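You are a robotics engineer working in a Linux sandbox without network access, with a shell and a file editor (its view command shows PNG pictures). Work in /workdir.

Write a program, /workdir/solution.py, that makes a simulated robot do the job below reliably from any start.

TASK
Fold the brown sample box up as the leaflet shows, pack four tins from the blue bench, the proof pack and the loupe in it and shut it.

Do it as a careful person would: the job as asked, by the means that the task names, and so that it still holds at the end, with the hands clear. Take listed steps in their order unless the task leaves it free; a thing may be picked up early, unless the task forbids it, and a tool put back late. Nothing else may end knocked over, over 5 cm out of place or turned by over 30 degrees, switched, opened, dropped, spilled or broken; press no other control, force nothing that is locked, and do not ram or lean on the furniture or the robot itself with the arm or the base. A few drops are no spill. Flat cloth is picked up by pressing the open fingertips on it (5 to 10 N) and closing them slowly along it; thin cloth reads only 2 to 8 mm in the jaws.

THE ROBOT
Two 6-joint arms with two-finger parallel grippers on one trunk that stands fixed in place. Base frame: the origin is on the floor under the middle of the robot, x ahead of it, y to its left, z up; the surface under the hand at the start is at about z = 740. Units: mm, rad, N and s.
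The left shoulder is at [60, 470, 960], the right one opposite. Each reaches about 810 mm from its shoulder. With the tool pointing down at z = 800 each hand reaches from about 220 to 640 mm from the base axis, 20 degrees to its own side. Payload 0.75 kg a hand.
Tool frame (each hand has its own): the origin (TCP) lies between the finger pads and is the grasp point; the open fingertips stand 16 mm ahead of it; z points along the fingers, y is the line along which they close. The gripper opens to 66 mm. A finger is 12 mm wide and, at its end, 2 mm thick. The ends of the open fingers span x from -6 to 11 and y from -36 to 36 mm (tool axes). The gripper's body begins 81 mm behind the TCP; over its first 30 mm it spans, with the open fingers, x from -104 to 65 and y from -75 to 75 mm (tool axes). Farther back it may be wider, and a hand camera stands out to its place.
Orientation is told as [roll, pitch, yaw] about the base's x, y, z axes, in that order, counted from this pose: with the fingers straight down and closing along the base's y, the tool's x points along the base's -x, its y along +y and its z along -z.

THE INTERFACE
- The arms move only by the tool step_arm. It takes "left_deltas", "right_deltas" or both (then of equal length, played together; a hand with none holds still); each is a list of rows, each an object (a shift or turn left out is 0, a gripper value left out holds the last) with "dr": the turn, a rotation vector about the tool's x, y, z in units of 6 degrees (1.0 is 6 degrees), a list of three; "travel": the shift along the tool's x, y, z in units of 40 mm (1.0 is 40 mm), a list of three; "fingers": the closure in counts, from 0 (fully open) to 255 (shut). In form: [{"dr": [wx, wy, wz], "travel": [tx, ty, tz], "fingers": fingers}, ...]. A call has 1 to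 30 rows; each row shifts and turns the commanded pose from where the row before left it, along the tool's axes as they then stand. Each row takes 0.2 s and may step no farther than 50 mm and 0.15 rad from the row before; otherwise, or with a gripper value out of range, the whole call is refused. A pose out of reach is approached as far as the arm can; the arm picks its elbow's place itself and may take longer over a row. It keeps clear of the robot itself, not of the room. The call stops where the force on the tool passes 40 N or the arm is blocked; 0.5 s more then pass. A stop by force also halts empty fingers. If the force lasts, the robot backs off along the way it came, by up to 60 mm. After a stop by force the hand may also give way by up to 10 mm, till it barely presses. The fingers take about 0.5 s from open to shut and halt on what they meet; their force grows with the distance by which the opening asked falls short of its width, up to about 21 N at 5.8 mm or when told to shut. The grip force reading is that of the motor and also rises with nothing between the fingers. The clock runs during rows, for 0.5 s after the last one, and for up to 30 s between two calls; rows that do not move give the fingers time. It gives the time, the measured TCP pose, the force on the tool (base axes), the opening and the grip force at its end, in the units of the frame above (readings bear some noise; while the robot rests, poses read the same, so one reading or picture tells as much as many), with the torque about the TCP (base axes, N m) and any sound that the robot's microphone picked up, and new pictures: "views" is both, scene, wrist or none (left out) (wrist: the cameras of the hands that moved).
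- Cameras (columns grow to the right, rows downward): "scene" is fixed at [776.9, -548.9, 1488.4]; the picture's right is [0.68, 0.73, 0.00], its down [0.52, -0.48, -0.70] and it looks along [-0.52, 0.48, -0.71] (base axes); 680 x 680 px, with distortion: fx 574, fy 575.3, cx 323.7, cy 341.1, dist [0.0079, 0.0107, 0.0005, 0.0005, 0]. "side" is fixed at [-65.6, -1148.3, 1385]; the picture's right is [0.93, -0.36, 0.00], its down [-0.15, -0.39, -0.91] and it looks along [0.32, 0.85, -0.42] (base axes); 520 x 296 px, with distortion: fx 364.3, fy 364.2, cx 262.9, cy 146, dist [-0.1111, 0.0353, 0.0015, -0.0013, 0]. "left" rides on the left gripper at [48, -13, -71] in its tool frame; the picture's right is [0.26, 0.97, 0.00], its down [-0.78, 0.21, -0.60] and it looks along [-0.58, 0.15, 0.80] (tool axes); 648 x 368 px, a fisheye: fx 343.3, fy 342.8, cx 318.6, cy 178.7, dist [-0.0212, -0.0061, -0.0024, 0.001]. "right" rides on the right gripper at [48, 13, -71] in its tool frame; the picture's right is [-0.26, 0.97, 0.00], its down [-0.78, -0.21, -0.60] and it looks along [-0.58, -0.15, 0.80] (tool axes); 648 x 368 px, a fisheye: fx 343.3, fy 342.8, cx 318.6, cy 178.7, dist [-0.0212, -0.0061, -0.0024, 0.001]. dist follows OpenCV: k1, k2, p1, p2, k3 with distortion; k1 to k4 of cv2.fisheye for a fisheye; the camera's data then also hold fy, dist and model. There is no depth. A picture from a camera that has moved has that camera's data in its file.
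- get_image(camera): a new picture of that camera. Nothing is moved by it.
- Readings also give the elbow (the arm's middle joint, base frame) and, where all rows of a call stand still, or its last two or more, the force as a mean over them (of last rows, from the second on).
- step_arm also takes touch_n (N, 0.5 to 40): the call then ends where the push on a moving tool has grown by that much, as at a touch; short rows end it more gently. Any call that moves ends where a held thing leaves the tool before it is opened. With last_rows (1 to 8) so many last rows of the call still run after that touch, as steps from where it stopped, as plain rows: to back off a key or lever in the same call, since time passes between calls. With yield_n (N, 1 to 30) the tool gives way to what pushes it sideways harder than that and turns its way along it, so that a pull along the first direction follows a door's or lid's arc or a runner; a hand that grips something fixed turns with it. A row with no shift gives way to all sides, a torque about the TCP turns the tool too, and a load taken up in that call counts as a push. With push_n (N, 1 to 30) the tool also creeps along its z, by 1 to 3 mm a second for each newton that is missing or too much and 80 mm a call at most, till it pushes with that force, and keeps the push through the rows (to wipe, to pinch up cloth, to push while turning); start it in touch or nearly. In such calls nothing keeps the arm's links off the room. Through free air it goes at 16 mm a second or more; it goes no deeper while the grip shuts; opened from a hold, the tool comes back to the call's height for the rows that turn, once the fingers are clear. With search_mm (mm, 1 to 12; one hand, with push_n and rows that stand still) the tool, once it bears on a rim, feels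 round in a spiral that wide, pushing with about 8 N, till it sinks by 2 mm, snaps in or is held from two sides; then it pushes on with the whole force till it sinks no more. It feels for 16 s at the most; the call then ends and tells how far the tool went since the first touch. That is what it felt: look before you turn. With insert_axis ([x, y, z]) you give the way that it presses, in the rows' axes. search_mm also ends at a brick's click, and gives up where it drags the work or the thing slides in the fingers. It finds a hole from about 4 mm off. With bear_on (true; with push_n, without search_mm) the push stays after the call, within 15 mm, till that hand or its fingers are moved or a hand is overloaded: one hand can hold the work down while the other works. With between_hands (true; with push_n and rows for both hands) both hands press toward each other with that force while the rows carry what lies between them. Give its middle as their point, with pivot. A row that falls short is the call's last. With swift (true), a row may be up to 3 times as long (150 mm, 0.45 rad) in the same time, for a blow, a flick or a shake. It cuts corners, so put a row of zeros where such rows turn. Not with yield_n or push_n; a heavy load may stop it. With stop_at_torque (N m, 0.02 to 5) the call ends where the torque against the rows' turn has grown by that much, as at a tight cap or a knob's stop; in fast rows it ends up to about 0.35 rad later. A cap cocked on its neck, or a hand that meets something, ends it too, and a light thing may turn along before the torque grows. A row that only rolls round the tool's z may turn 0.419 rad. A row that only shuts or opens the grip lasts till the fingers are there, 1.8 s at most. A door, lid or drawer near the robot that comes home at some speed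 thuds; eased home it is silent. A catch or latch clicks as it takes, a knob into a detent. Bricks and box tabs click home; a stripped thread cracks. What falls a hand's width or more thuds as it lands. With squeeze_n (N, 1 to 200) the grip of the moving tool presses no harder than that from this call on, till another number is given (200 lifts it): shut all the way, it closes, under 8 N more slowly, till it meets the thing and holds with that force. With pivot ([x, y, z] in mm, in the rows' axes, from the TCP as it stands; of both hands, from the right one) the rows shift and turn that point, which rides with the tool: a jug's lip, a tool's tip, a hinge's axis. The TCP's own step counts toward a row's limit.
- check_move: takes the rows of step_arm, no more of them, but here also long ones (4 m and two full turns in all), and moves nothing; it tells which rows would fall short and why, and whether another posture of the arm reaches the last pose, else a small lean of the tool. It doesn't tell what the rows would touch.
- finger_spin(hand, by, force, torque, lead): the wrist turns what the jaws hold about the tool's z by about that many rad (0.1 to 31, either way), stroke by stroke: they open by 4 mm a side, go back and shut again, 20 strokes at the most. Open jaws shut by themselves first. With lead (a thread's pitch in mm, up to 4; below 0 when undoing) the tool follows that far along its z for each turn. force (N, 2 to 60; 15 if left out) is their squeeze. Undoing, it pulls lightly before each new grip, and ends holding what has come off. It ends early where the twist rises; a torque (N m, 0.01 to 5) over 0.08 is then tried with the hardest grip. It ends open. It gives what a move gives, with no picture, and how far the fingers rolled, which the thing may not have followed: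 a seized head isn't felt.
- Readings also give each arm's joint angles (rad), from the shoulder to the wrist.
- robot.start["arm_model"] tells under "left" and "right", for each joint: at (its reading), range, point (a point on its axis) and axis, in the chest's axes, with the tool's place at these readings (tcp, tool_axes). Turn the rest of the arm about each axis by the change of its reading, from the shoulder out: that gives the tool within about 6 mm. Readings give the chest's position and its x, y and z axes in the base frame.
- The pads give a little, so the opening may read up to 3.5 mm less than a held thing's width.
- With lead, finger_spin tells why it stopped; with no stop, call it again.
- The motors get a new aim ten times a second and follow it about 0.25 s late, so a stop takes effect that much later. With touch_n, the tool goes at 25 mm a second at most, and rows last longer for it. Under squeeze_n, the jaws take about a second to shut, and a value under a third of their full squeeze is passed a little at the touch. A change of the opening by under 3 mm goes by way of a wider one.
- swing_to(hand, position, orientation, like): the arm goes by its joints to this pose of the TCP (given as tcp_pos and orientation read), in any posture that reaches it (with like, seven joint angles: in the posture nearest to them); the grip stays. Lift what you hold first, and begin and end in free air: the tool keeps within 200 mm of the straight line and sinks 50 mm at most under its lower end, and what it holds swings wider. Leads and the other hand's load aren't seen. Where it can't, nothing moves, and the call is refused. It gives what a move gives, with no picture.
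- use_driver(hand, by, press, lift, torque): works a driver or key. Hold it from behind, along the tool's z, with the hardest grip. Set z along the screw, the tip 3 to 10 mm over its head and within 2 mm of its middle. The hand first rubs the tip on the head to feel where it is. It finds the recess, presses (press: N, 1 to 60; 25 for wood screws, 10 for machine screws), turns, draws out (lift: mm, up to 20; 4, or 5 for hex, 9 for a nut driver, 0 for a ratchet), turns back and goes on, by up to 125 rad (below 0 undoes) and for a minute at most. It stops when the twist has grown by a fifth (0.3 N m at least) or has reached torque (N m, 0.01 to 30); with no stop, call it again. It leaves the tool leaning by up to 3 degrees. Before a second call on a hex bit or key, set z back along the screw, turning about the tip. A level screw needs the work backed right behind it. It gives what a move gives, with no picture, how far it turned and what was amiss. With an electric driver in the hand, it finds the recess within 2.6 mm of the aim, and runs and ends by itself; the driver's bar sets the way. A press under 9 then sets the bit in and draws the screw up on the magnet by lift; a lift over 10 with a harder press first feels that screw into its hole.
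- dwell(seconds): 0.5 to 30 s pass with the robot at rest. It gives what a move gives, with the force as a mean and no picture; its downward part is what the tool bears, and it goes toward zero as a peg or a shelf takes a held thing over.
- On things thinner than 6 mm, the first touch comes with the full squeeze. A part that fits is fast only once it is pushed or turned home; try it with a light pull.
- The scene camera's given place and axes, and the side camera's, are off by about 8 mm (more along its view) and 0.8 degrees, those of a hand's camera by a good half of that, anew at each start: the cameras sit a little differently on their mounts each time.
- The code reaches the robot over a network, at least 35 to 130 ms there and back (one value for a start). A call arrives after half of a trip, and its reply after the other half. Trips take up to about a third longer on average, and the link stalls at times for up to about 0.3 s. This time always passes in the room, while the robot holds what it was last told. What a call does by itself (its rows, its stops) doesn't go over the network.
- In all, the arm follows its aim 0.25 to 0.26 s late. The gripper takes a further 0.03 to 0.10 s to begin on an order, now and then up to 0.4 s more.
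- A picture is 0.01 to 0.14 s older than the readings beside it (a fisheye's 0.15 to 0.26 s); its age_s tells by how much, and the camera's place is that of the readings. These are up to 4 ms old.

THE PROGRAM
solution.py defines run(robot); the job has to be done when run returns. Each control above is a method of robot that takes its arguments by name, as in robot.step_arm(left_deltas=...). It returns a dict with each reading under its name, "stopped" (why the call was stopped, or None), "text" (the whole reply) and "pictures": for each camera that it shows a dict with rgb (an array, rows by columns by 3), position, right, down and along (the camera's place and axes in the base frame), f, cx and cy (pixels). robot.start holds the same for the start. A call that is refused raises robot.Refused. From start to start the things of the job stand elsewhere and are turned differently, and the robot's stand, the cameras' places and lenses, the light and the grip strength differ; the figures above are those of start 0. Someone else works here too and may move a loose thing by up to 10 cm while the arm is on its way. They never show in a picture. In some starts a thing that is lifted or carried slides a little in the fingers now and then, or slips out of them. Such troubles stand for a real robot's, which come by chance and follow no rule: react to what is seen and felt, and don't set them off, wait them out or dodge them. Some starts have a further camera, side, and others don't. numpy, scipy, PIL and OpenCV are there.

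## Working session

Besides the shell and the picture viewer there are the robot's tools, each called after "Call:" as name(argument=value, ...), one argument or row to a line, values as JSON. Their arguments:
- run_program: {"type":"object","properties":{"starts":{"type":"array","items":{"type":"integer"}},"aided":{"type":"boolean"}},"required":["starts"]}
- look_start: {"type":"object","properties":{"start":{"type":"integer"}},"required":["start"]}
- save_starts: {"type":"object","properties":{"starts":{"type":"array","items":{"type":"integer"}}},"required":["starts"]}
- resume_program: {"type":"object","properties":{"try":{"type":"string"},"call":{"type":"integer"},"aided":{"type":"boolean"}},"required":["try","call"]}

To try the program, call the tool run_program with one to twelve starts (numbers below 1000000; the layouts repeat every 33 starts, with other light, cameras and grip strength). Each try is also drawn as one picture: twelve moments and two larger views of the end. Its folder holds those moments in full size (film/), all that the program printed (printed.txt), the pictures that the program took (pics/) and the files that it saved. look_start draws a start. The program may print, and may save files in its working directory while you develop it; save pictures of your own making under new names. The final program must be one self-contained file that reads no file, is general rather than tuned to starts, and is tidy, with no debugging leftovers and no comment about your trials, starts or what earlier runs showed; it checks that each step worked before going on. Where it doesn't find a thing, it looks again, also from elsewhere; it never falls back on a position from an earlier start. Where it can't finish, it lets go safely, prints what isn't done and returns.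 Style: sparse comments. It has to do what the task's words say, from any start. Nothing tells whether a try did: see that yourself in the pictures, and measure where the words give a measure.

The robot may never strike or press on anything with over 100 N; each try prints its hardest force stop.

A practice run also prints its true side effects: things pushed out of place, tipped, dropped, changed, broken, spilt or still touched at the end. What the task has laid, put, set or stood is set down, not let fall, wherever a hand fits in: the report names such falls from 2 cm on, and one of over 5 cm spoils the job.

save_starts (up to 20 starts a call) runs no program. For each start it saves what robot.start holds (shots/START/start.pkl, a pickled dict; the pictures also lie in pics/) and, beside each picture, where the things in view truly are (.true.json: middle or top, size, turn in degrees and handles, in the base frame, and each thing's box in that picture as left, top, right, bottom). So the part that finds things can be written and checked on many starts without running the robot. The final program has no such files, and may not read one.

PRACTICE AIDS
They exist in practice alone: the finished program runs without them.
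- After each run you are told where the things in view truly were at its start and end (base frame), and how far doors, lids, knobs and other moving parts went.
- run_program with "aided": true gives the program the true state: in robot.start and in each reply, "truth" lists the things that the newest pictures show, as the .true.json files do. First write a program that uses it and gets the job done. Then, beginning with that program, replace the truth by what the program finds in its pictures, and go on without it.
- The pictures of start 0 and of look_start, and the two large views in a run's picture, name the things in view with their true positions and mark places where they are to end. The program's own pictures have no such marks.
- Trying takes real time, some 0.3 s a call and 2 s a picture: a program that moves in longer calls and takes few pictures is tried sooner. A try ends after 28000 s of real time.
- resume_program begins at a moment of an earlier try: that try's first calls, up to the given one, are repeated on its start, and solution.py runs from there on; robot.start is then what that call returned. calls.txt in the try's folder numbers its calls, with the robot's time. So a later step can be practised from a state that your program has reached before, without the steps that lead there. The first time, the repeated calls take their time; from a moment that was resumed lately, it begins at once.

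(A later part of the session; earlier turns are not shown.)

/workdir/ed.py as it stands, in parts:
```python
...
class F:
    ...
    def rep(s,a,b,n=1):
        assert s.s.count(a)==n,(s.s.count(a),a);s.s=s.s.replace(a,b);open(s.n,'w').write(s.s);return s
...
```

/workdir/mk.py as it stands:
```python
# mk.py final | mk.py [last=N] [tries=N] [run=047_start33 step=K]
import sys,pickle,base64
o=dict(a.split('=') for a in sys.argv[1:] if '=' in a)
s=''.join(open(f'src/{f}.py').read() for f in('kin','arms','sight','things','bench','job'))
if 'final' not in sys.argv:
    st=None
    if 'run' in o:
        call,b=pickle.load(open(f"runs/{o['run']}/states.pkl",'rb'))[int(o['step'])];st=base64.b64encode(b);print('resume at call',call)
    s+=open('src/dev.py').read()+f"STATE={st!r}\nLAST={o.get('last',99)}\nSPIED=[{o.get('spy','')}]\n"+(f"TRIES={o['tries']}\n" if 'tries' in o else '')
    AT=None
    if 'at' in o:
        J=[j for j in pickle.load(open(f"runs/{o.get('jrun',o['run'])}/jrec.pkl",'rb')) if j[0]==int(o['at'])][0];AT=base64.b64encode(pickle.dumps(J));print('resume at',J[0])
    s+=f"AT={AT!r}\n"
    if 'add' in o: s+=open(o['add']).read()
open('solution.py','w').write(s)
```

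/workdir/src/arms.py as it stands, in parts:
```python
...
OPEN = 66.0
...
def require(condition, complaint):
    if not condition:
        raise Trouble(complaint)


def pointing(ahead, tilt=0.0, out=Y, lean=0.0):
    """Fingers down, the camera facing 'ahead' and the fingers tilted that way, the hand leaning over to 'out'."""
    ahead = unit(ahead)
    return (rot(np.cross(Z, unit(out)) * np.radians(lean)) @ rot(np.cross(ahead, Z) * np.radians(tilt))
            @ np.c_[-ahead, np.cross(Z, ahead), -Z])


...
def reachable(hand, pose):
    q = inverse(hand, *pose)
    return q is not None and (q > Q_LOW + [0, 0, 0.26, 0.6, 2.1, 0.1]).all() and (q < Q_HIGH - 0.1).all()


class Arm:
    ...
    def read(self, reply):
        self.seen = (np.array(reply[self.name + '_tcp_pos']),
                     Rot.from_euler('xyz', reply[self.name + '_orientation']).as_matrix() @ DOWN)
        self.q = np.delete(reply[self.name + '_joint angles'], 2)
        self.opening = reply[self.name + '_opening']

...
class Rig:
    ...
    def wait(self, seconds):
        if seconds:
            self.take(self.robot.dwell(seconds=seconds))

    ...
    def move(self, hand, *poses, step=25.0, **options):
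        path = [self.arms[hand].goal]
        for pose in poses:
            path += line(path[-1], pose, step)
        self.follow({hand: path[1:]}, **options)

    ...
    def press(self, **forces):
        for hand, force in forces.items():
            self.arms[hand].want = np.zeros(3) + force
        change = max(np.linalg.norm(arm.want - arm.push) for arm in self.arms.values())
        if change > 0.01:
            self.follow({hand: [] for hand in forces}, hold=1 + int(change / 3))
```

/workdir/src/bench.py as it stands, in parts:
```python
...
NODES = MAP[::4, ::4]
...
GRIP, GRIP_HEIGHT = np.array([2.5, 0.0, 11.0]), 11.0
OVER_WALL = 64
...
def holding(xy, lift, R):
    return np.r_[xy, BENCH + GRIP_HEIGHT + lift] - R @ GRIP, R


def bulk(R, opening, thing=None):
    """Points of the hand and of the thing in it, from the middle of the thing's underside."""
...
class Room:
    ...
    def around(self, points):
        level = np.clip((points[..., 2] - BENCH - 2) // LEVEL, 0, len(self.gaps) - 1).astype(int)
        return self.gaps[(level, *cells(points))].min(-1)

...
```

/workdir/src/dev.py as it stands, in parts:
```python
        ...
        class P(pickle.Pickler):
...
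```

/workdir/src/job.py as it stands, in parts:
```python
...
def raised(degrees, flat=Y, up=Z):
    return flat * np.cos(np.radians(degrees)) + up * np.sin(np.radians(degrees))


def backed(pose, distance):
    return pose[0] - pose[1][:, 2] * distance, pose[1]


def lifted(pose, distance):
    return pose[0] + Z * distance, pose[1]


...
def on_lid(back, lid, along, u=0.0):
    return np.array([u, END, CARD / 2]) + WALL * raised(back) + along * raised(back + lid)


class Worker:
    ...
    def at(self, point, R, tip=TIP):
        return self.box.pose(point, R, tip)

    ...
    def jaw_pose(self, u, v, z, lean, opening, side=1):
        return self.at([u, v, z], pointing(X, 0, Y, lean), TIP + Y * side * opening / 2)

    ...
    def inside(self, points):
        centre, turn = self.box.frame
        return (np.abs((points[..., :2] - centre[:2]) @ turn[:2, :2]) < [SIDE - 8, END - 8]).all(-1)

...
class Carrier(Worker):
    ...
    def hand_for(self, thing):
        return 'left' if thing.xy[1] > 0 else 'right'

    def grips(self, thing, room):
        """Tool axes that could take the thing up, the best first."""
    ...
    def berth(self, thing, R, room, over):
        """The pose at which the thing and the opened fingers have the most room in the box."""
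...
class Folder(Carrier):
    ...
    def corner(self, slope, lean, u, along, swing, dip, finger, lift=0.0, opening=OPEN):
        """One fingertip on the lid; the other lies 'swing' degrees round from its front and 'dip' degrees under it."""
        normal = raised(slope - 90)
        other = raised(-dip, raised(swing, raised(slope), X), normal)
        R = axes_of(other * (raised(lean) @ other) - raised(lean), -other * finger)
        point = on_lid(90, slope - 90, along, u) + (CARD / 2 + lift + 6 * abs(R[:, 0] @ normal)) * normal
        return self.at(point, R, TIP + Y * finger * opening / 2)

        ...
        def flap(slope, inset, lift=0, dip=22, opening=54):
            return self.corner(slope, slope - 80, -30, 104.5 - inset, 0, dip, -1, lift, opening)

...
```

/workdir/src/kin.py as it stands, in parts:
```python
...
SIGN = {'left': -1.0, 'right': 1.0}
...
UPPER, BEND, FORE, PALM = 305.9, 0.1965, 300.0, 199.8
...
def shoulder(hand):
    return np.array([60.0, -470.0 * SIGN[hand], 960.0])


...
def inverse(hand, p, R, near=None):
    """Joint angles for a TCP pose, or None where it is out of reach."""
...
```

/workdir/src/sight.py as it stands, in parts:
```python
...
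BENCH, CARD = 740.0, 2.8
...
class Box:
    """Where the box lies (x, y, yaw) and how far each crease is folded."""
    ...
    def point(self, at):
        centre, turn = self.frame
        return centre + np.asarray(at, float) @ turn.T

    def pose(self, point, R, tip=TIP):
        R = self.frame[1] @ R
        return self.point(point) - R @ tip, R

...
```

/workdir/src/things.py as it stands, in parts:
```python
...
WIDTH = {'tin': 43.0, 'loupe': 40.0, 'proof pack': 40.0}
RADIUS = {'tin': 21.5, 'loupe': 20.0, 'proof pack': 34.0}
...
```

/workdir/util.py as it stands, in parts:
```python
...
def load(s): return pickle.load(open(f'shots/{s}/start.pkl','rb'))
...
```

```bash
cd /workdir && cat src/bench.py src/things.py
```

```text
# The map of the bench, and the heights at which things are carried over it.
CELL, LEVEL = 2.0, 5.0
MAP = grid(100, 860, -640, 680, CELL, BENCH)
NODES = MAP[::4, ::4]
STAND_EDGE, STAND_HEIGHT = 185.0, 98.0
GRIP, GRIP_HEIGHT = np.array([2.5, 0.0, 11.0]), 11.0
OVER_WALL = 64
LIFTS = (15, 30, OVER_WALL, 90, 115, 150, 190)


def cells(points):
    col, row = np.moveaxis(np.rint((points[..., :2] - MAP[0, 0, :2]) / CELL).astype(int), -1, 0)
    return np.clip(row, 0, MAP.shape[0] - 1), np.clip(col, 0, MAP.shape[1] - 1)


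def distance_to(mask):
    return np.minimum(cv2.distanceTransform(np.uint8(~mask), cv2.DIST_L2, 5), 250) * CELL


def card_height(box):
    points, height = box.shape()[0], np.zeros(MAP.shape[:2])
    for i in range(len(NAMES)):
        rim = points[RIM_PANEL == i]
        face = rim + (rim.mean(0) - rim) * np.linspace(0, 1, 70)[:, None, None]
        np.maximum.at(height, cells(face), face[..., 2] - BENCH + CARD / 2)
    return ndimage.grey_closing(height, 4)


def hand_points(opening):
    """Points on the fingers, the gripper's body and its cameras, in the tool's axes."""
    points = [(2.5 - 0.06 * up + x * (6 + 0.32 * up), s * (opening / 2 + y * min(2 + 0.445 * up, 25)), 16 - up)
              for up in (0, 6, 12, 20, 30, 40, 52, 70) for x in (-1, 0, 1) for y in (0, 1) for s in (-1, 1)]
    points += [(x, y, z) for x in (-30, 28) for y in np.linspace(-75, 75, 7) for z in (-69, -111)]
    points += [(x, y, z) for x, z in ((40, -71), (65, -71), (65, -94), (-55, -89), (-110, -89), (-110, -134))
               for y in (-35, 0, 35)]
    return np.array(points)


def holding(xy, lift, R):
    return np.r_[xy, BENCH + GRIP_HEIGHT + lift] - R @ GRIP, R


def bulk(R, opening, thing=None):
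    """Points of the hand and of the thing in it, from the middle of the thing's underside."""
    points = (hand_points(opening) - GRIP) @ R.T + Z * GRIP_HEIGHT
    if thing is None:
        return points
    ring = np.exp(2j * np.pi * np.arange(24) / 24) * RADIUS[thing.kind]
    length, jaws = unit(np.cross(Z, R[:, 1])), R[:, 1]
    rim = np.outer(np.clip(ring.real, -27.5, 27.5), length) + np.outer(np.clip(ring.imag, -21.5, 21.5), jaws)
    return np.r_[points, rim]


class Bench:
    """Where the bench top is, and how high things stand on it that are no part of the job."""

    def __init__(self, colour, edges):
        x, y = MAP[0, :, 0], MAP[:, 0, 1]
        across = ndimage.maximum_filter1d(-edges.real, 3, 0)
        lines = np.percentile(across[:, (x > 310) & (x < 680)], 30, 1) * (y < -200)
        end = np.flatnonzero(lines >= 0.7 * lines.max())[-1] - 1
        corner = np.convolve(across[end], np.repeat([1, -1], 15), 'same') / 30
        lines = np.percentile(ndimage.maximum_filter1d(edges.real, 3, 1)[end:], [40, 55, 70], 0).mean(0)
        self.edge = x[np.argmax((lines + corner * (lines > 0.3)) * (x > STAND_EDGE) * (x < 380))] - CELL
        self.inland = distance_to((MAP[..., 0] < self.edge) | (MAP[..., 1] < min(y[end], -200)))
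        self.plain = cv2.GaussianBlur(np.abs(edges), (0, 0), 1) < 0.35
        self.blue = colour[..., 2] > 1.25 * colour[..., 0] + 5
        self.height = np.zeros(self.plain.shape)

    def find_fixtures(self, box, things):
        ours = distance_to(card_height(box) > 0) < 10
        for thing in things:
            ours |= thing.covers(MAP, 22)
        patches = ndimage.label(self.plain & ~ours & (self.inland > 10))[0]
        shore = np.bincount(patches[ndimage.binary_dilation(ours, iterations=2)], minlength=patches.max() + 1)
        bare = (patches > 0) & (shore[patches] > 20)
        taken = ndimage.binary_opening(~(bare | ours | self.blue) & (self.inland > 10), iterations=4)
        taken |= np.maximum.accumulate(taken & (MAP[..., 0] > self.edge + 310), 1)
        taken = (distance_to(distance_to(taken) > 45) > 44) & ~ours
        self.height = np.where(taken, np.maximum(26, 1.75 * distance_to(~taken)), 0)
        self.height[MAP[..., 0] <= STAND_EDGE] = STAND_HEIGHT


class Room:
    """The free room at each height over the bench, between all that stands on it."""

    def __init__(self, bench, box, things):
        height = np.maximum(bench.height, card_height(box) if box else 0)
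        for thing in things:
            height = np.maximum(height, thing.covers(MAP) * (THING_HEIGHT + CARD))
        self.inland = bench.inland
        self.gaps = np.array([np.float16(distance_to(height > max(z, 4.5))) for z in np.arange(0, 300, LEVEL)])

    def around(self, points):
        level = np.clip((points[..., 2] - BENCH - 2) // LEVEL, 0, len(self.gaps) - 1).astype(int)
        return self.gaps[(level, *cells(points))].min(-1)

    def fits(self, points, gap, among):
        fits = np.zeros_like(among)
        fits[among] = self.around(NODES[among][:, None] + points) >= gap
        return fits

    def route(self, hand, thing, R, ends, least=0):
        """A low way, as (xy, lift), for a held thing to the nearest of the nodes marked in 'ends'."""
        points = bulk(R, WIDTH[thing.kind], thing)
        wrists = NODES + Z * (GRIP_HEIGHT + OVER_WALL) - R @ (GRIP + Z * PALM)
        usable = np.linalg.norm(wrists - shoulder(hand), axis=-1) < 600
        lift = np.full(usable.shape, LIFTS[-1])
        for height in LIFTS[:-1]:
            lift[self.fits(points + Z * height, 12, usable & (lift > height))] = height
        lift = np.maximum(lift, least)
        toll = 1 + (ndimage.maximum_filter(lift, 3) / 30) ** 3 + 400 * (self.inland[cells(NODES)] < 24) + 1e5 * ~usable
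        index, links = np.arange(toll.size).reshape(toll.shape), []
        for a, b, length in ((index[1:], index[:-1], 1), (index[:, 1:], index[:, :-1], 1),
                             (index[1:, 1:], index[:-1, :-1], 1.42), (index[1:, :-1], index[:-1, 1:], 1.42)):
            links.append((length * (toll.flat[a.ravel()] + toll.flat[b.ravel()]), a.ravel(), b.ravel()))
        cost, a, b = map(np.concatenate, zip(*links))
        nodes = NODES.reshape(-1, 3)[:, :2]
        start = (np.linalg.norm(nodes - thing.xy, axis=1) + 1e3 * ~usable.ravel()).argmin()
        total, before = dijkstra(sparse.csr_matrix((cost, (a, b)), (toll.size,) * 2), False, start, True)
        way = [np.where(ends.ravel(), total, np.inf).argmin()]
        if not ends.any() or total[way[0]] > 1e5:
            return None
        while way[0] != start:
            way.insert(0, before[way[0]])
        places = ndimage.uniform_filter1d(nodes[way], 3, 0, mode='nearest')
        lifts = ndimage.grey_closing(ndimage.maximum_filter1d(lift.flat[way], 5), 9)
        return [(thing.xy, lifts[0]), *zip(places[2:-1:2], lifts[2:-1:2]), (nodes[way[-1]], lifts[-1])]


# The things to pack.
THING_HEIGHT = 19.0
WIDTH = {'tin': 43.0, 'loupe': 40.0, 'proof pack': 40.0}
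RADIUS = {'tin': 21.5, 'loupe': 20.0, 'proof pack': 34.0}
WANTED = {'tin': 4, 'loupe': 1, 'proof pack': 1}


class Thing:
    def __init__(self, kind, xy, yaw=0.0, score=1.0):
        self.kind, self.xy, self.yaw, self.score = kind, np.array(xy, float), yaw, score

    def covers(self, plane, margin=0.0):
        along, across = np.moveaxis(np.abs((plane[..., :2] - self.xy) @ rot(Z * self.yaw)[:2, :2]), -1, 0)
        if self.kind == 'proof pack':
            return (along < 27.5 + margin) & (across < 20 + margin)
        return np.hypot(along, across) < RADIUS[self.kind] + margin


def coverage(view, plane):
    """Where a view shows each spot of a level plane, and how well."""
    pixels, distance = view.project(plane), np.linalg.norm(plane - view.eye, axis=-1)
    seen = cv2.erode(sample(view.unhidden(), pixels), np.ones((5, 5))) > 0.99
    return pixels, seen * ((view.eye[2] - BENCH) / distance) ** 4 * (300 / distance) ** 2


def overlay(views, plane):
    """The views laid on a level plane: mean colour and edge directions (angle doubled)."""
    colour, edges, total = 0, 0, 1e-9
    for view in views:
        pixels, weight = coverage(view, plane)
        rgb = sample(cv2.GaussianBlur(view.rgb * view.gains, (0, 0), 140 / (view.eye[2] - BENCH)), pixels)
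        weight = weight * (1.02 - cv2.blur(np.float32(sample(view.rgb, pixels).min(-1) > 235), (25, 25))) ** 2
        log = np.log(cv2.GaussianBlur(rgb, (0, 0), 0.6) + 25)
        slope = (cv2.Sobel(log, -1, 1, 0) + 1j * cv2.Sobel(log, -1, 0, 1)) / 8
        edges = edges + weight * np.sum(slope ** 2, -1) / (np.sum(np.abs(slope) ** 2, -1) + 0.035 ** 2)
        colour, total = colour + weight[..., None] * rgb, total + weight
    return colour / total[..., None], edges / total


def stencil(kind, yaw, cell):
    """The edges that the top of such a thing shows, as a filter for edge directions."""
    if kind == 'proof pack':
        t = np.linspace(-1, 1, 40)
        lines = [(s * 27.5 + 19j * t, 1, 1.0) for s in (-1, 1)] + [(26 * t + s * 20j, -1, 1.3) for s in (-1, 1)]
        lines += [(s * 17.7 + 17j * t, 1, 0.5) for s in (-1, 1)]
    else:
        ring = np.exp(2j * np.pi * np.arange(120) / 120)
        lines = [(r * ring, ring ** 2, w) for r, w in zip((16, 21.3) if kind == 'tin' else (13.3, 18.6), (2, 1))]
    half, turn = int(38 / cell), np.exp(1j * yaw)
    y, x = np.mgrid[-half:half + 1, -half:half + 1]
    kernel = total = 0
    for points, direction, weight in lines:
        blots = weight * np.exp(-np.abs((x + 1j * y)[..., None] - points * turn / cell) ** 2 / 0.5)
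        kernel, total = kernel + np.sum(blots * direction * turn ** 2, -1), total + blots.sum()
    return kernel / total


def find_things(views, bounds, cell=1.5, floor=0.0):
    plane = grid(*bounds, cell, BENCH + floor + THING_HEIGHT - 0.5)
    colour, edges = overlay(views, plane)
    red, green, blue = np.moveaxis(colour / (colour.mean(-1, keepdims=True) + 10), -1, 0)
    found = []
    for kind in WANTED:
        best, yaws = np.zeros((2, *edges.shape))
        for yaw in np.radians(np.arange(0, 180, 3)) if kind == 'proof pack' else [0.0]:
            kernel = stencil(kind, yaw, cell)
            score = sum(cv2.filter2D(np.float32(part(edges)), -1, part(kernel)) for part in (np.real, np.imag))
            yaws[score > best], best = yaw, np.maximum(best, score)
        for row, col in np.argwhere((best > 0.36) & (best == ndimage.maximum_filter(best, int(25 / cell)))):
            thing = Thing(kind, plane[row, col, :2], yaws[row, col], best[row, col])
            top = thing.covers(plane, -1)
            greenness = np.percentile((green - np.maximum(red, blue) - 0.4 * np.abs(red - blue))[top], 75)
            has_pink = np.percentile((np.minimum(red, blue) - green)[top], 98) > 0.02
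            if (greenness > 0.03 if kind == 'loupe' else greenness < 0.1) and (has_pink or kind != 'proof pack'):
                found.append(thing)
    things = []
    for thing in sorted(found, key=lambda t: -t.score):
        if all(np.linalg.norm(thing.xy - other.xy) > 35 for other in things):
            things.append(thing)
    return things
```

```bash
cd /workdir && cat mock.py; cat all.sh; cat sl.sh; cat ed.py
```

```text
# kinematic dry run of the dev build: python3 mock.py start...   (perception replaced by truth)
import sys,pickle,numpy as np,util,traceback,time
from scipy.spatial.transform import Rotation as Rot
from scipy.spatial.distance import cdist
S={'__name__':'sol'};exec(compile(open(__import__('os').environ.get('SOL','solution.py')).read(),'solution.py','exec'),S);globals().update({k:v for k,v in S.items() if k[0]!='_'})
src=open('exp/off.py').read();exec(src[src.index('REF='):src.index('def draw')])
class Mock:
    class Refused(Exception):pass
    def __init__(s,n):
        s.n=n;s.start=util.load(n);s.r=dict(s.start);s.aim={h:Arm(h,s.start).aim for h in HANDS};s.stat={};s.trail=[]
    def attach(s,g,G):
        s.g=g;T=util.truth(s.n);s.room=None
        def look(hands,spot,scene=True):
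            for h in hands: g.let_go(h)
            g.rig.fly({h:station(h,spot) for h in hands},opening=66,hold=2);return []
        g.look=look;G['require']=lambda c,t:require(c or t=='the wall does not stand',t)
        def survey():
            look(HANDS,OVER_THINGS[1])
            for h in HANDS:
                for sp in OVER_BLANK+OVER_THINGS[:1]: look([h],sp)
            look(HANDS,LOOKOUT)
            g.box=Box(boxpose(T)+JIT*np.random.RandomState(s.n+int(JIT*100)).uniform(-1,1,3)*[1,1,.004]);g.things=[Thing(t['name'],t['centre'][:2],np.radians(t['yaw'])) for t in T if t['name'] in WANTED]
            d=pickle.load(open('shots/benches.pkl','rb'))[s.n];g.bench=Bench.__new__(Bench);vars(g.bench).update(d);H=g.bench.height;H[:,100:]=np.roll(H,-int(SH/2),1)[:,100:]*(np.arange(H.shape[1])[100:]<H.shape[1]-10);g.fixtures=Room(g.bench,None,[])
            s.packed=[];g.work=np.array([WORK_X,np.clip(g.box.point([0,70,0])[1]-70,*WORK_Y),0.])+OFF
        g.survey=survey
        def locate(hands=HANDS,creases=None,spot=LOOKOUT):
            look(hands,spot)
            for k,v in (creases or {}).items(): g.box.expect(k,v[0],5)
            if 'flap' in (creases or {}): g.box.expect('back',25,5)
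            return []
        g.locate=locate
        g.view=lambda h:None;G['find_things']=lambda V,b,**k:list(s.packed) if k else [t for t in g.things]
        s.packed=[];bring=g.bring
        def bring2(t,R,route,end):
            bring(t,R,route,end);xy=(end[0]+end[1]@GRIP)[:2]
            if g.inside(xy): s.packed.append(Thing(t.kind,xy,np.arctan2(end[1][1,1],end[1][0,1])+np.pi/2))
            s.trail.append('%s%s>%s n%d h%d t%.0f'%(t.kind[0],f0(t.xy),f0(xy-g.work[:2]*g.inside(xy)),len(route),max(r[1] for r in route),np.degrees(np.arccos(-R[2,2]))))
        g.bring=bring2;eh=g.ear_hold
        def eh2(*a):
            r=eh(*a);s.trail.append(str(r[1].args[:3])+f0(r[2][-1]*[1,1,57.3]));return r
        g.ear_hold=eh2
    def note(s,k,v):
        step=[l for l in LOG if l.startswith('STEP')][-1].split()[1];d=s.stat.setdefault(k,{});d[step]=min(d.get(step,1e9),v)
        if v<dict(reach=12,q5=12,lim=6,stand=15,hands=22)[k]: log('  LOW',k,'%.0f'%v,getattr(s,'who','') if k=='hands' else '')
    def step_arm(s,**k):
        r=dict(s.r);r['stopped']=None;n=max(len(k.get(h+'_deltas',[])) for h in HANDS);r['time_s']+=n*.2+.6
        for i in range(n):
            P={}
            for h in HANDS:
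                if h+'_deltas' in k:
                    row=k[h+'_deltas'][i];p,R=s.aim[h];t=np.array(row['travel'])*40;d=np.array(row['dr'])*np.radians(6)
                    assert np.linalg.norm(t)<=50 and np.linalg.norm(d)<=.15
                    s.aim[h]=(p+R@t,R@rot(d))
                    if 'fingers' in row:
                        w=66*(1-row['fingers']/255);f=sys._getframe()
                        while f and w<1:
                            if f.f_code.co_name=='pinch_ear': w=38
                            if f.f_code.co_name=='roll_inner_wall': w=8;r['heard']='click click'
                            if f.f_code.co_name=='clamp': w=f.f_locals['thinnest']+1
                            f=f.f_back
                        r[h+'_opening']=w
                    q=inverse(h,*s.aim[h],near=np.delete(r[h+'_joint angles'],2))
                    s.note('reach',605.9-np.linalg.norm(s.aim[h][0]-s.aim[h][1][:,2]*PALM-shoulder(h)));s.note('q5',np.degrees(q[4]));s.note('lim',np.degrees(np.minimum(q-Q_LOW,Q_HIGH-q).min()))
                    q=q+SAG*gravity(h,q);p,R=chain(h,q)[:2]
                    r[h+'_tcp_pos']=p;r[h+'_orientation']=Rot.from_matrix(R@DOWN).as_euler('xyz');r[h+'_joint angles']=np.insert(q,2,0)
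                pts=np.r_[hand_points(r[h+'_opening']),[(x,y,z) for x in(-30,30) for y in(-30,30) for z in(-140,-170,-200,-230)]]
                P[h]=W=s.aim[h][0]+pts@s.aim[h][1].T
                s.note('stand',np.maximum(W[:,0]-180,np.maximum(W[:,2]-833,773-W[:,2])).min())
            D=cdist(*P.values());i,j=np.unravel_index(D.argmin(),D.shape);s.who=f0(pts[i])+f0(pts[j])+f0(P['left'][i]-P['right'][j]);s.note('hands',D.min())
        s.r=r;return r
    def swing_to(s,**k): return s.r
    def dwell(s,seconds): s.r=dict(s.r);s.r['time_s']+=seconds;return s.r
JIT=float(([a[4:] for a in sys.argv if a.startswith('jit=')]+[0])[0])
SH=float(([a[3:] for a in sys.argv if a.startswith('sh=')]+[0])[0])
OFF=np.array([float(x) for x in ([a[4:] for a in sys.argv if a.startswith('off=')]+['0,0,0'])[0].split(',')])
for n in [int(a) for a in sys.argv[1:] if a.isdigit()]:
    LOG.clear();m=Mock(n);t=time.time();print('##',n,end=' ');S['run'](m)
    print('  ','; '.join(m.trail),'%.0fs'%(time.time()-t))
    print('  ',' | '.join(k+' '+' '.join('%s:%.0f'%kv for kv in m.stat[k].items() if kv[1]<lim) for k,lim in dict(reach=20,q5=20,lim=10,stand=20,hands=30).items()))
    open('/tmp/mock.log','w').write('\n'.join(LOG))
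# sh all.sh [mock options]: dry run of all layouts
python3 mock.py $(seq 0 16) $@ > /tmp/m1 2>&1 & python3 mock.py $(seq 17 32) $@ > /tmp/m2 2>&1; wait
cat /tmp/m1 /tmp/m2 | sed 's/[tpl]([^;]*; //g' | tr '\n' ' ' | sed 's/##/\n/g; s/  */ /g' | cut -c1-200
# short log: sl.sh RUNGLOB [grep -v regex]
grep -vE "${2:-^$}" runs/$1*/log.txt | grep -E "\(|STEP|TROUBLE|TRU" | sed -E 's/[fn]be=[0-9]* //g; s/>jaws:7//; s/ [0-9]+s / /; s/\| box [0-9]+ -?[0-9]+ [0-9]+ y-?[0-9]+ t[0-9]+/|/; s/stopped in //; s/\(the readings.*//' | cut -c1-170
import os
class F:
    def __init__(s,n): s.n=n if '.' in n else f'src/{n}.py';s.n=os.path.join('/workdir',s.n);s.s=open(s.n).read()
    def rep(s,a,b,n=1):
        assert s.s.count(a)==n,(s.s.count(a),a);s.s=s.s.replace(a,b);open(s.n,'w').write(s.s);return s
    def cut(s,a,b,new):
        i=s.s.index(a);j=s.s.index(b,i);s.s=s.s[:i]+new+s.s[j:];open(s.n,'w').write(s.s);return s
```

```bash
cd /workdir && cat > /tmp/b.py <<'EOF'
import pickle,zlib,io,sys,glob
src=''.join(open(f'src/{f}.py').read() for f in('kin','arms','sight','things','bench','job'))
exec(src)
class U(pickle.Unpickler):
    def persistent_load(s,n): return globals()[n]
for d in sorted(glob.glob('runs/079_*'))+sorted(glob.glob('runs/077_*')):
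  S=pickle.load(open(d+'/states.pkl','rb'));out=[]
  for k in range(15,20):
    g=Folder.__new__(Folder);vars(g).update(U(io.BytesIO(zlib.decompress(S[k][1]))).load()[2])
    thing = min(g.things, key=lambda thing: (thing.kind != 'proof pack', g.hand_for(thing) == 'left', np.linalg.norm(thing.xy - g.work[:2])))
    hand, room = g.hand_for(thing), g.room(thing)
    ends = np.linalg.norm(NODES - g.box.point([0, -20 * SIGN[hand], 0]), axis=-1) < 22
    for R in g.grips(thing, room):
        route = reachable(hand, holding(NODES[ends].mean(0)[:2], OVER_WALL, R)) and room.route(hand, thing, R, ends, OVER_WALL * g.inside(NODES))
        if route: break
    p,R2=g.berth(thing,R,room,route[-1][0]);at=p+R2@GRIP;at[2]=BENCH
    c,B=g.box.frame
    out.append('%s(%d,%d) mid%.0f all%.0f'%(thing.kind[0],*((at-c)@B)[:2].round(),room.around(at[None]+Z*CARD),room.around(at+Z*CARD+bulk(R2,WIDTH[thing.kind]+7,thing))))
  print(d[5:],' | '.join(out))
EOF
python3 /tmp/b.py
```

```text
079_start297 t(56,-21) mid40 all8 | t(-52,-21) mid28 all8 | t(0,31) mid34 all10 | l(-52,35) mid32 all6 | t(48,31) mid28 all4
079_start300 t(-56,-17) mid38 all8 | t(56,-17) mid36 all8 | l(0,31) mid30 all10 | t(0,31) mid0 all2 | t(-56,31) mid28 all2
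079_start303 t(-56,-17) mid36 all10 | t(56,-17) mid38 all10 | l(0,35) mid30 all10 | t(44,39) mid28 all6 | t(-48,31) mid28 all4
079_start306 t(-56,-17) mid36 all8 | t(56,-17) mid38 all8 | t(0,35) mid28 all8 | l(48,35) mid26 all6 | t(-48,39) mid29 all6
079_start309 t(-56,-21) mid34 all8 | t(56,-21) mid38 all8 | l(0,31) mid28 all8 | t(-48,35) mid30 all6 | t(48,35) mid31 all6
079_start312 t(56,-21) mid35 all8 | t(-56,-21) mid38 all8 | t(0,35) mid30 all8 | t(-48,31) mid28 all6 | l(56,27) mid26 all2
079_start315 t(-56,-21) mid38 all8 | t(56,-21) mid36 all8 | t(0,35) mid30 all8 | l(-56,35) mid36 all6 | t(56,31) mid32 all2
079_start318 t(-56,-21) mid38 all8 | t(56,-25) mid36 all8 | t(0,31) mid36 all11 | l(48,31) mid28 all8 | t(-48,39) mid28 all6
079_start321 t(56,-21) mid38 all8 | t(-56,-21) mid36 all8 | t(0,35) mid32 all10 | l(-48,27) mid27 all6 | t(48,31) mid26 all4
079_start324 t(56,-21) mid38 all8 | t(-56,-25) mid38 all8 | t(0,31) mid32 all9 | t(-48,31) mid30 all6 | l(48,31) mid28 all6
077_start200 t(56,-21) mid34 all8 | t(-56,-21) mid40 all8 | t(0,31) mid30 all8 | t(-48,39) mid29 all6 | l(48,35) mid26 all6
077_start203 t(-56,-21) mid38 all8 | t(56,-21) mid36 all8 | t(0,31) mid32 all10 | l(-48,27) mid26 all6 | t(-48,27) mid26 all4
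077_start206 t(56,-21) mid38 all8 | t(-56,-21) mid36 all8 | t(0,31) mid34 all10 | t(-48,39) mid27 all6 | l(44,35) mid26 all6
077_start209 t(-56,-21) mid38 all8 | t(56,-21) mid36 all8 | l(0,31) mid28 all8 | t(44,35) mid28 all6 | t(-48,35) mid26 all4
077_start212 t(56,-25) mid38 all8 | t(-56,-21) mid36 all8 | l(0,31) mid32 all8 | t(48,31) mid28 all6 | t(-48,39) mid31 all6
077_start215 t(-56,-21) mid36 all8 | t(56,-21) mid40 all10 | t(0,31) mid30 all10 | l(48,31) mid26 all6 | t(-48,35) mid29 all6
077_start218 t(-56,-17) mid34 all8 | t(56,-21) mid40 all8 | t(0,31) mid30 all10 | t(48,31) mid28 all6 | l(-48,39) mid27 all6
077_start221 t(56,-25) mid36 all8 | t(-56,-21) mid36 all8 | l(0,31) mid30 all9 | t(48,31) mid32 all6 | t(-56,31) mid34 all4
077_start224 t(56,-21) mid36 all8 | t(-56,-21) mid38 all8 | t(0,35) mid30 all8 | t(48,31) mid28 all6 | l(-48,27) mid26 all6
077_start228 t(56,-17) mid30 all8 | t(-60,-17) mid33 all8 | t(0,31) mid30 all8 | t(44,39) mid27 all6 | l(-48,31) mid26 all6
```

```bash
cd /workdir && grep -n "TROUBLE\|THINGS" runs/077_start203/log.txt | cut -c1-200 | tail -5; PYTHONPATH=. python3 - <<'EOF'
from ed import F
F('job').rep("""        spots = self.box.point(spots)
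""","""        spots = self.box.point(spots)
        liking -= np.maximum(0, RADIUS['tin'] - room.around(spots[:, None] + Z * CARD))
""")
F('job').rep("""        left.want = np.zeros(3)
        rig.move('right', flap(180, 3, 0, -10, OPEN), step=5)
        require(right.pose[0][2] < right.goal[0][2] + 10, 'the lid does not go down')
        rig.press(right=-8 * Z)
        rig.wait(10)
        rig.press(right=0)
""","""        left.want = np.zeros(3)
        rig.move('right', flap(180, 3, 0, -10, OPEN), step=5)
        require(right.pose[0][2] < right.goal[0][2] + 10, 'the lid does not go down')
        rig.press(right=-8 * Z)
        rig.press(left=-3 * Y)
        rig.wait(10)
        rig.press(left=0)
        rig.press(right=0)
""")
EOF
python3 /tmp/b.py | grep start300
python3 mk.py run=079_start312 step=20 spy=20 tries=1
```

```text
461:  THINGS t(292,404)0.93 t(536,426)0.91 l(434,430)0.87 PACKED t(317,-19)0.95 t(425,-21)0.94 p(372,-27)0.74
485:  THINGS t(536,426)0.91 l(434,430)0.87 PACKED t(371,33)0.95 t(425,-21)0.95 t(317,-18)0.93 p(374,-25)0.73
495:  TROUBLE the loupe is not in the jaws
532:  THINGS t(536,426)0.91 PACKED t(371,33)0.96 t(425,-21)0.94 t(317,-18)0.93 l(424,33)0.89 p(374,-25)0.75
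556:  THINGS  PACKED t(325,30)0.98 t(371,33)0.96 t(425,-21)0.93 t(317,-18)0.93 l(424,33)0.89 p(374,-25)0.73
079_start300 t(-56,-17) mid38 all8 | t(56,-17) mid36 all8 | l(0,31) mid30 all10 | t(44,39) mid26 all6 | t(-56,31) mid28 all2
resume at call 435
```

Call:
resume_program(
  try="079_start312",
  call=435,
  aided=true,
)

```text
start 312: the program ran to its end; ended at 981 s after 27 calls; force stops 0; side effects: ink box lid is still touched; picture: runs/080_start312/film.png
truly, at the start (base frame, mm): brown sample box middle [392.0, -34.0, 741.0], turned 11.0 degrees; tin middle [380.0, -249.0, 749.0], turned 96.0 degrees; brown sample box inside top [391.0, -32.0, 743.0], turned 11.0 degrees; tin middle [325.0, 342.0, 749.0], turned 44.0 degrees; tin middle [430.0, 363.0, 749.0], turned -28.0 degrees; tin middle [573.0, -216.0, 749.0], turned 139.0 degrees; proof pack middle [373.0, -324.0, 749.0], turned 125.0 degrees; loupe middle [573.0, 353.0, 749.0], turned 126.0 degrees; brown sample box lid middle [353.0, 166.0, 741.0], turned to 0.0 degrees (shut 90.0, open 0.0); brown sample box left lid wing middle [245.0, 148.0, 741.0], turned to 0.0 degrees (shut 90.0, open 0.0); brown sample box back wall middle [372.0, 69.0, 741.0], turned to -0.0 degrees (shut 90.0, open 0.0); brown sample box left front ear middle [295.0, -161.0, 741.0], turned to -0.0 degrees (shut 90.0, open 0.0); brown sample box lid flap middle [335.0, 259.0, 741.0], turned to 0.0 degrees (shut 90.0, open 0.0); brown sample box left back ear middle [255.0, 45.0, 741.0], turned to 0.0 degrees (shut 90.0, open 0.0); brown sample box front wall middle [412.0, -136.0, 741.0], turned to -0.0 degrees (shut 90.0, open 0.0); brown sample box left side middle [275.0, -56.0, 741.0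], turned to 0.0 degrees (shut 90.0, open 0.0)
truly, at the end (base frame, mm): brown sample box middle [383.0, -38.0, 741.0], turned -6.0 degrees; tin middle [436.0, -66.0, 752.0], turned 80.0 degrees; brown sample box inside top [383.0, -36.0, 743.0], turned -6.0 degrees; tin middle [323.0, -52.0, 752.0], turned 131.0 degrees; tin middle [383.0, -1.0, 752.0], turned -22.0 degrees; tin middle [338.0, 3.0, 752.0], turned 2.0 degrees; proof pack middle [379.0, -60.0, 752.0], turned 84.0 degrees; loupe middle [439.0, -9.0, 752.0], turned -180.0 degrees; brown sample box right lid wing middle [475.0, -45.0, 808.0], turned to 87.4 degrees (shut 90.0, open 0.0); brown sample box lid flap middle [376.0, -104.0, 842.0], turned to 78.1 degrees (shut 90.0, open 0.0); brown sample box lid middle [384.0, -25.0, 822.0], turned to 62.2 degrees (shut 90.0, open 0.0); brown sample box right side middle [479.0, -48.0, 764.0], turned to 89.7 degrees (shut 90.0, open 0.0); brown sample box right back ear middle [462.0, 33.0, 764.0], turned to 90.0 degrees (shut 90.0, open 0.0); brown sample box wall top middle [375.0, -116.0, 786.0], turned to 94.3 degrees (shut 90.0, open 0.0); brown sample box left lid wing middle [291.0, -25.0, 808.0], turned to 87.4 degrees (shut 90.0, open 0.0); brown sample box inner wall middle [375.0, -112.0, 764.0], turned to 84.7 degrees (shut 90.0, open 0.0)
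truly, parts that move: brown sample box lid turns from 90 (shut) to 0 (open) degrees: 0 at the start, -8.5 to 62.2 on the way, 62.2 at the end; brown sample box left lid wing turns from 90 (shut) to 0 (open) degrees: 0 at the start, 0 to 134.9 on the way, 87.4 at the end; brown sample box back wall turns from 90 (shut) to 0 (open) degrees: -0 at the start, -1.3 to 90.5 on the way, 90.5 at the end; brown sample box left front ear turns from 90 (shut) to 0 (open) degrees: -0 at the start, -33.2 to 109.6 on the way, 89.6 at the end; brown sample box lid flap turns from 90 (shut) to 0 (open) degrees: 0 at the start, -26.1 to 134.4 on the way, 78.1 at the end; brown sample box left back ear turns from 90 (shut) to 0 (open) degrees: 0 at the start, -33.2 to 154.3 on the way, 90 at the end; brown sample box front wall turns from 90 (shut) to 0 (open) degrees: -0 at the start, -0 to 90.4 on the way, 89.4 at the end; brown sample box left side turns from 90 (shut) to 0 (open) degrees: 0 at the start, 0 to 147.8 on the way, 89.7 at the end
Attempt 1 to shut the lid failed: the left arm cannot reach there
FAILED 20 shut the lid
```

```bash
cd /workdir && sh sl.sh 080_start312 | cut -c1-200; grep -o "box [0-9]* -*[0-9]* 741 y-*[0-9]*" runs/080_start312/log.txt | uniq -c
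```

```text
STEP 20 shut the lid call 435
436 locate:2>look:2 L(-34,306,219) e(0.2,-0.4,0.3) F(9,-5,1) w65.9 | ffe=90 flap=78 front=89 fw=78 inner=85 nw=79 top=94
  LOC (375.1,-18.2,-3.4) back=11 ffe=90 flap=80 front=90 fs=89 fw=78 inner=90 nfe=90 ns=90 nw=78 top=90 mis 0.017 [304, 279, 343]
  TRU box 379 -25 741 y-4 t0 ffe=90 flap=78 front=89 fw=78 inner=85 nw=79 top=94
437 tuck_wings:9>pin:5 R(10,-75,84) e(-0.1,-0.6,-0.2) F(1,-0,5) w65.9 | ffe=90 flap=78 front=89 fs=90 inner=85 nfe=90 ns=90 top=94
438 tuck_wings:9>pin:7 R(10,-75,60) e(-0.1,-1.2,-0.5) F(1,-1,4) w65.9 | ffe=90 front=89 fs=90 inner=85 nfe=90 ns=90 top=94
441 tuck_wings:9>pin:9 R(10,-75,52) e(0.7,0.8,0.7) F(-5,-5,5) w65.9 | ffe=90 front=89 fs=90 inner=85 nfe=90 ns=90 top=94
442 tuck_wings:9>pin:10 R(10,-75,52) e(3.1,3.6,0.4) F(-4,-3,18) w65.9 | ffe=90 front=89 fs=90 inner=85 nfe=90 ns=90 top=94
443 shut:8>tuck_wings:10 L(-10,269,211) e(0.7,-0.9,-0.7) F(-5,2,0) w65.9 | ffe=90 front=89 fs=90 inner=85 nfe=90 ns=90 top=94
444 tuck_wings:11 L(-10,292,44) e(-1.3,0.1,-0.6) F(1,-0,3) w65.9 | ffe=90 flap=78 front=89 fs=90 inner=85 nfe=90 top=94
445 tuck_wings:12 L(-10,213,95) e(-1.6,1.2,-1.8) F(1,0,-7) w65.9 | ffe=90 flap=78 front=89 inner=85 nfe=90 nw=79 top=94
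446 tuck_wings:13 L(38,-23,165) e(0.7,0.9,-0.9) F(-8,11,2) w65.9 | ffe=90 flap=78 front=89 fw=78 inner=85 lid=38 nfe=90 top=94
447 shut:8>tuck_wings:14 L(75,12,112) e(0.8,1.2,-1.4) F(-14,10,3) w65.9 | ffe=90 front=89 fs=90 fw=78 inner=85 lid=37 nfe=90 top=94
448 shut:8>tuck_wings:17 R(10,-75,52) e(0.4,4.0,-3.1) F(5,5,-4) w65.9 | ffe=90 front=89 fs=90 fw=78 inner=85 lid=37 nfe=90 top=94
449 shut:8>tuck_wings:18 R(-70,-120,190) e(1.2,2.9,0.3) F(1,1,-5) w65.9 | back=90 ffe=90 flap=78 fs=90 fw=78 lid=34 top=94
450 shut:8>tuck_wings:22 R(-75,46,155) e(-2.0,0.5,0.7) F(-6,-16,-3) w65.9 | back=90 flap=78 fs=90 fw=78 lid=34 nw=79
451 shut:8>tuck_wings:23 R(-75,10,123) e(0.3,0.5,1.7) F(7,16,-1) w65.9 | flap=78 fs=90 fw=78 lid=34 ns=90 nw=79
452 shut:8>tuck_wings:25 L(59,12,112) e(-1.8,1.0,-3.1) F(23,-12,-7) w65.9 R(-59,10,123) e(0.5,0.8,0.9) F(-11,-12,1) w65.9 | back=90 flap=78 fs=90 fw=110 lid=34 ns=90 nw=1
453 shut:8>tuck_wings:26 L(59,-7,82) e(-3.4,-0.3,1.0) F(-8,11,4) w65.9 R(-59,-14,90) e(0.0,2.2,3.0) F(1,12,-2) w65.9 | back=88 flap=78 fs=90 fw=110 lid=59 ns=90 nw=111
454 shut:8>tuck_wings:29 L(73,-7,82) e(-3.0,-1.2,-1.5) F(-17,12,3) w65.9 R(-73,-14,90) e(0.9,1.2,0.3) F(6,12,-4) w65.9 | flap=78 fs=90 fw=88 lid=58 nfe=90 ns=90 nw=87
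455 shut:8>tuck_wings:30 R(-73,12,142) e(-0.4,0.9,0.4) F(1,-2,-4) w65.9 | back=90 ffe=90 flap=78 fs=90 fw=87 lid=58 nw=87
456 locate:2>look:2 R(1,-272,219) e(0.9,-3.3,-0.4) F(9,3,0) w65.9 | back=90 ffe=90 flap=78 fs=90 fw=87 lid=58 top=94
  LOC (378.6,-30.2,-4.9) back=89 ffe=90 flap=77 front=89 fs=89 fw=79 inner=90 lid=60 nfe=90 ns=90 nw=79 top=90 mis 0.008 [267, 370]
  TRU box 383 -38 741 y-6 t0 back=90 ffe=90 flap=78 fs=90 fw=87 lid=58 top=94
457 shut:10 R(-30,-26,165) e(-3.3,-1.5,-1.1) F(-10,-13,-2) w54.0 | back=90 ffe=90 flap=78 fs=90 fw=87 lid=58 nw=87
458 shut:11 R(-30,-46,130) e(-0.9,-1.6,-1.6) F(11,14,-2) w54.0 | back=90 flap=78 fs=90 fw=87 lid=58 nw=87 top=94
462 shut:13 R(-30,-60,103) e(-1.7,1.6,4.3) F(9,12,-1) w54.0 | flap=78 fs=90 fw=87 inner=85 lid=62 nw=87 top=94
  TROUBLE the left arm cannot reach there
      8 box 379 -25 741 y-4
      3 box 379 -29 741 y-5
      3 box 379 -30 741 y-5
      3 box 378 -35 741 y-5
      1 box 378 -37 741 y-6
      1 box 377 -37 741 y-6
     10 box 383 -38 741 y-6
```

```bash
cd /workdir && for d in runs/079_* runs/077_*; do echo -n "${d#runs/} "; awk '/STEP 20/,0' $d/log.txt | grep -o "LOC ([^)]*)" | tr '\n' ' '; echo; done
```

```text
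079_start297 LOC (366.4,-10.0,1.3) LOC (372.4,-15.7,0.9) LOC (369.9,-24.2,1.8) 
079_start300 LOC (363.8,-20.3,-0.8) LOC (365.9,-25.1,-1.5) LOC (365.0,-36.3,-0.8) 
079_start303 LOC (365.5,4.6,0.9) LOC (367.0,1.5,0.7) LOC (365.8,-2.2,1.3) 
079_start306 LOC (368.1,1.3,-1.3) LOC (371.9,-2.5,-1.4) LOC (370.2,-13.7,-1.1) 
079_start309 LOC (366.6,5.1,0.5) LOC (368.6,-4.4,-1.1) LOC (367.9,-12.1,-0.2) 
079_start312 LOC (375.0,-18.0,-3.5) LOC (369.9,-13.1,-1.1) LOC (377.6,-15.9,-0.8) LOC (376.2,-26.4,-0.3) 
079_start315 LOC (370.0,-9.3,-1.1) LOC (373.9,-14.3,-1.6) LOC (372.0,-20.0,-1.0) 
079_start318 LOC (370.1,-7.2,-1.6) LOC (372.8,-10.8,-3.1) LOC (371.3,-19.0,-2.6) 
079_start321 LOC (369.3,-9.0,-1.0) LOC (375.8,-14.4,-1.8) LOC (374.9,-18.4,-1.8) 
079_start324 LOC (361.5,5.4,0.5) LOC (365.3,1.1,1.3) LOC (363.6,-8.8,2.0) 
077_start200 LOC (364.1,-4.8,-1.1) LOC (367.8,-7.7,-1.2) LOC (366.8,-14.2,-1.0) 
077_start203 LOC (371.9,1.7,-1.2) LOC (378.9,-3.6,-1.1) LOC (376.2,-12.7,-0.3) 
077_start206 LOC (371.6,-4.4,-2.8) LOC (377.2,-7.1,-2.7) LOC (375.0,-18.3,-1.4) 
077_start209 LOC (367.7,-3.0,1.5) LOC (370.2,-15.5,-0.2) LOC (369.4,-26.1,0.5) 
077_start212 LOC (370.5,-9.9,0.4) LOC (376.4,-14.6,0.1) LOC (375.8,-16.9,0.2) 
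077_start215 LOC (362.7,-4.8,-0.0) LOC (365.1,-9.4,-0.2) LOC (365.0,-17.3,0.6) 
077_start218 LOC (366.8,-11.0,1.2) LOC (369.7,-16.3,0.7) LOC (369.5,-20.7,1.0) 
077_start221 LOC (364.5,-8.5,-1.5) LOC (366.1,-13.2,-2.0) LOC (365.8,-24.1,-1.3) 
077_start224 LOC (371.1,-10.9,-2.1) LOC (371.6,-20.9,-6.6) LOC (369.6,-28.2,-6.1) 
077_start228 LOC (364.4,-15.2,-1.4) LOC (370.0,-19.1,-1.0) LOC (368.4,-29.8,-0.6) 
```

```bash
cd /workdir && cat > /tmp/r.py <<'EOF'
import pickle,zlib,io,sys,glob
src=''.join(open(f'src/{f}.py').read() for f in('kin','arms','sight','things','bench','job'))
exec(src)
g=Folder.__new__(Folder)
def margin(h,P): 
    q=inverse(h,*P)
    return 605.9-np.linalg.norm(P[0]-P[1][:,2]*PALM-shoulder(h))
def flap(slope, inset, lift=0, dip=22, opening=54):
    return g.corner(slope, slope - 80, -30, 104.5 - inset, 0, dip, -1, lift, opening)
def behind(slope, along=125):
    back = min(slope, 90)
    return *(on_lid(back, slope - back, along) - CARD / 2 * raised(slope + 90))[1:], 45, OPEN
for yaw in (-3.4,0,3.4):
  print('yaw',yaw)
  for x in (350,360,368,376):
    row=[]
    for y in (-22,-10,4,16,28):
        g.box=Box(np.array([x,y,np.radians(yaw)]))
        fw,nw=g.far_wing,g.near_wing
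        L={'a':fw(131,-7,125,0,-8),'b':fw(131,-7,120,45,-8),'c':fw(131,-12,110,90,-8),'d':fw(131,-12),'e':fw(153,4),'f':fw(153,-10),'g':fw(153,-10,lift=25),'h':backed(fw(153,-10,lift=25),40),'i':g.jaw_pose(38,*behind(131)),'j':g.at([-30,84,27],pointing(Y,-40)),'k':g.at([40,90,110],pointing(Y,-40)),'l':fw(131,-12,lift=70)}
        R={'a':nw(131,-12,50),'b':nw(131,4),'c':nw(153,4),'d':nw(153,-10,60),'e':flap(151,-22,60),'f':flap(159,5),'g':flap(173,5,0,19),'h':flap(180,3,0,-10,66),'i':lifted(flap(180,3,0,-10,66),90)}
        l=min((margin('left',p),k) for k,p in L.items());r=min((margin('right',p),k) for k,p in R.items())
        l2=min((margin('left',p),k) for k,p in L.items() if k not in 'hl')
        row.append('y%3d L%3.0f%s %3.0f%s R%3.0f%s'%(y,*l,*l2,*r))
    print(' x',x,' | '.join(row))
EOF
python3 /tmp/r.py; grep -n "WORK_Y\|WORK_X" src/job.py
```

```text
yaw -3.4
 x 350 y-22 L 29f  29f R 51a | y-10 L 37f  37f R 40a | y  4 L 46f  46f R 27a | y 16 L 53f  53f R 16a | y 28 L 60f  60f R  5a
 x 360 y-22 L 22f  22f R 48a | y-10 L 29f  29f R 37a | y  4 L 38f  38f R 24a | y 16 L 45f  45f R 13a | y 28 L 52f  52f R  2a
 x 368 y-22 L 15f  15f R 46a | y-10 L 23f  23f R 35a | y  4 L 31f  31f R 22a | y 16 L 39f  39f R 11a | y 28 L 46f  46f R -0a
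 x 376 y-22 L  9f   9f R 43a | y-10 L 17f  17f R 32a | y  4 L 25f  25f R 19a | y 16 L 32f  32f R  8a | y 28 L 39f  39f R -3a
yaw 0
 x 350 y-22 L 41f  41f R 59a | y-10 L 48f  48f R 48a | y  4 L 57f  57f R 35a | y 16 L 64f  64f R 24a | y 28 L 71f  71f R 13a
 x 360 y-22 L 33f  33f R 56a | y-10 L 41f  41f R 45a | y  4 L 49f  49f R 32a | y 16 L 56f  56f R 21a | y 28 L 63f  63f R 10a
 x 368 y-22 L 27f  27f R 53a | y-10 L 34f  34f R 43a | y  4 L 43f  43f R 30a | y 16 L 50f  50f R 19a | y 28 L 57f  57f R  8a
 x 376 y-22 L 21f  21f R 51a | y-10 L 28f  28f R 40a | y  4 L 36f  36f R 27a | y 16 L 43f  43f R 16a | y 28 L 50f  50f R  5a
yaw 3.4
 x 350 y-22 L 52f  52f R 67e | y-10 L 60f  60f R 56a | y  4 L 68f  68f R 43a | y 16 L 76f  76f R 32a | y 28 L 83f  83f R 21a
 x 360 y-22 L 44f  44f R 62e | y-10 L 52f  52f R 52e | y  4 L 60f  60f R 40a | y 16 L 68f  68f R 29a | y 28 L 75f  75f R 18a
 x 368 y-22 L 38f  38f R 58e | y-10 L 46f  46f R 48e | y  4 L 54f  54f R 37e | y 16 L 61f  61f R 27e | y 28 L 68f  68f R 16a
 x 376 y-22 L 32f  32f R 54e | y-10 L 39f  39f R 44e | y  4 L 48f  48f R 33e | y 16 L 55f  55f R 23e | y 28 L 61f  61f R 13e
14:WORK_X, WORK_Y = 368.0, (-10.0, 4.0)
215:        self.work = np.array([WORK_X, np.clip(middle, *WORK_Y), 0.0])
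```

```bash
cd /workdir && python3 mk.py run=079_start312 step=20 spy=20
```

```text
resume at call 435
```

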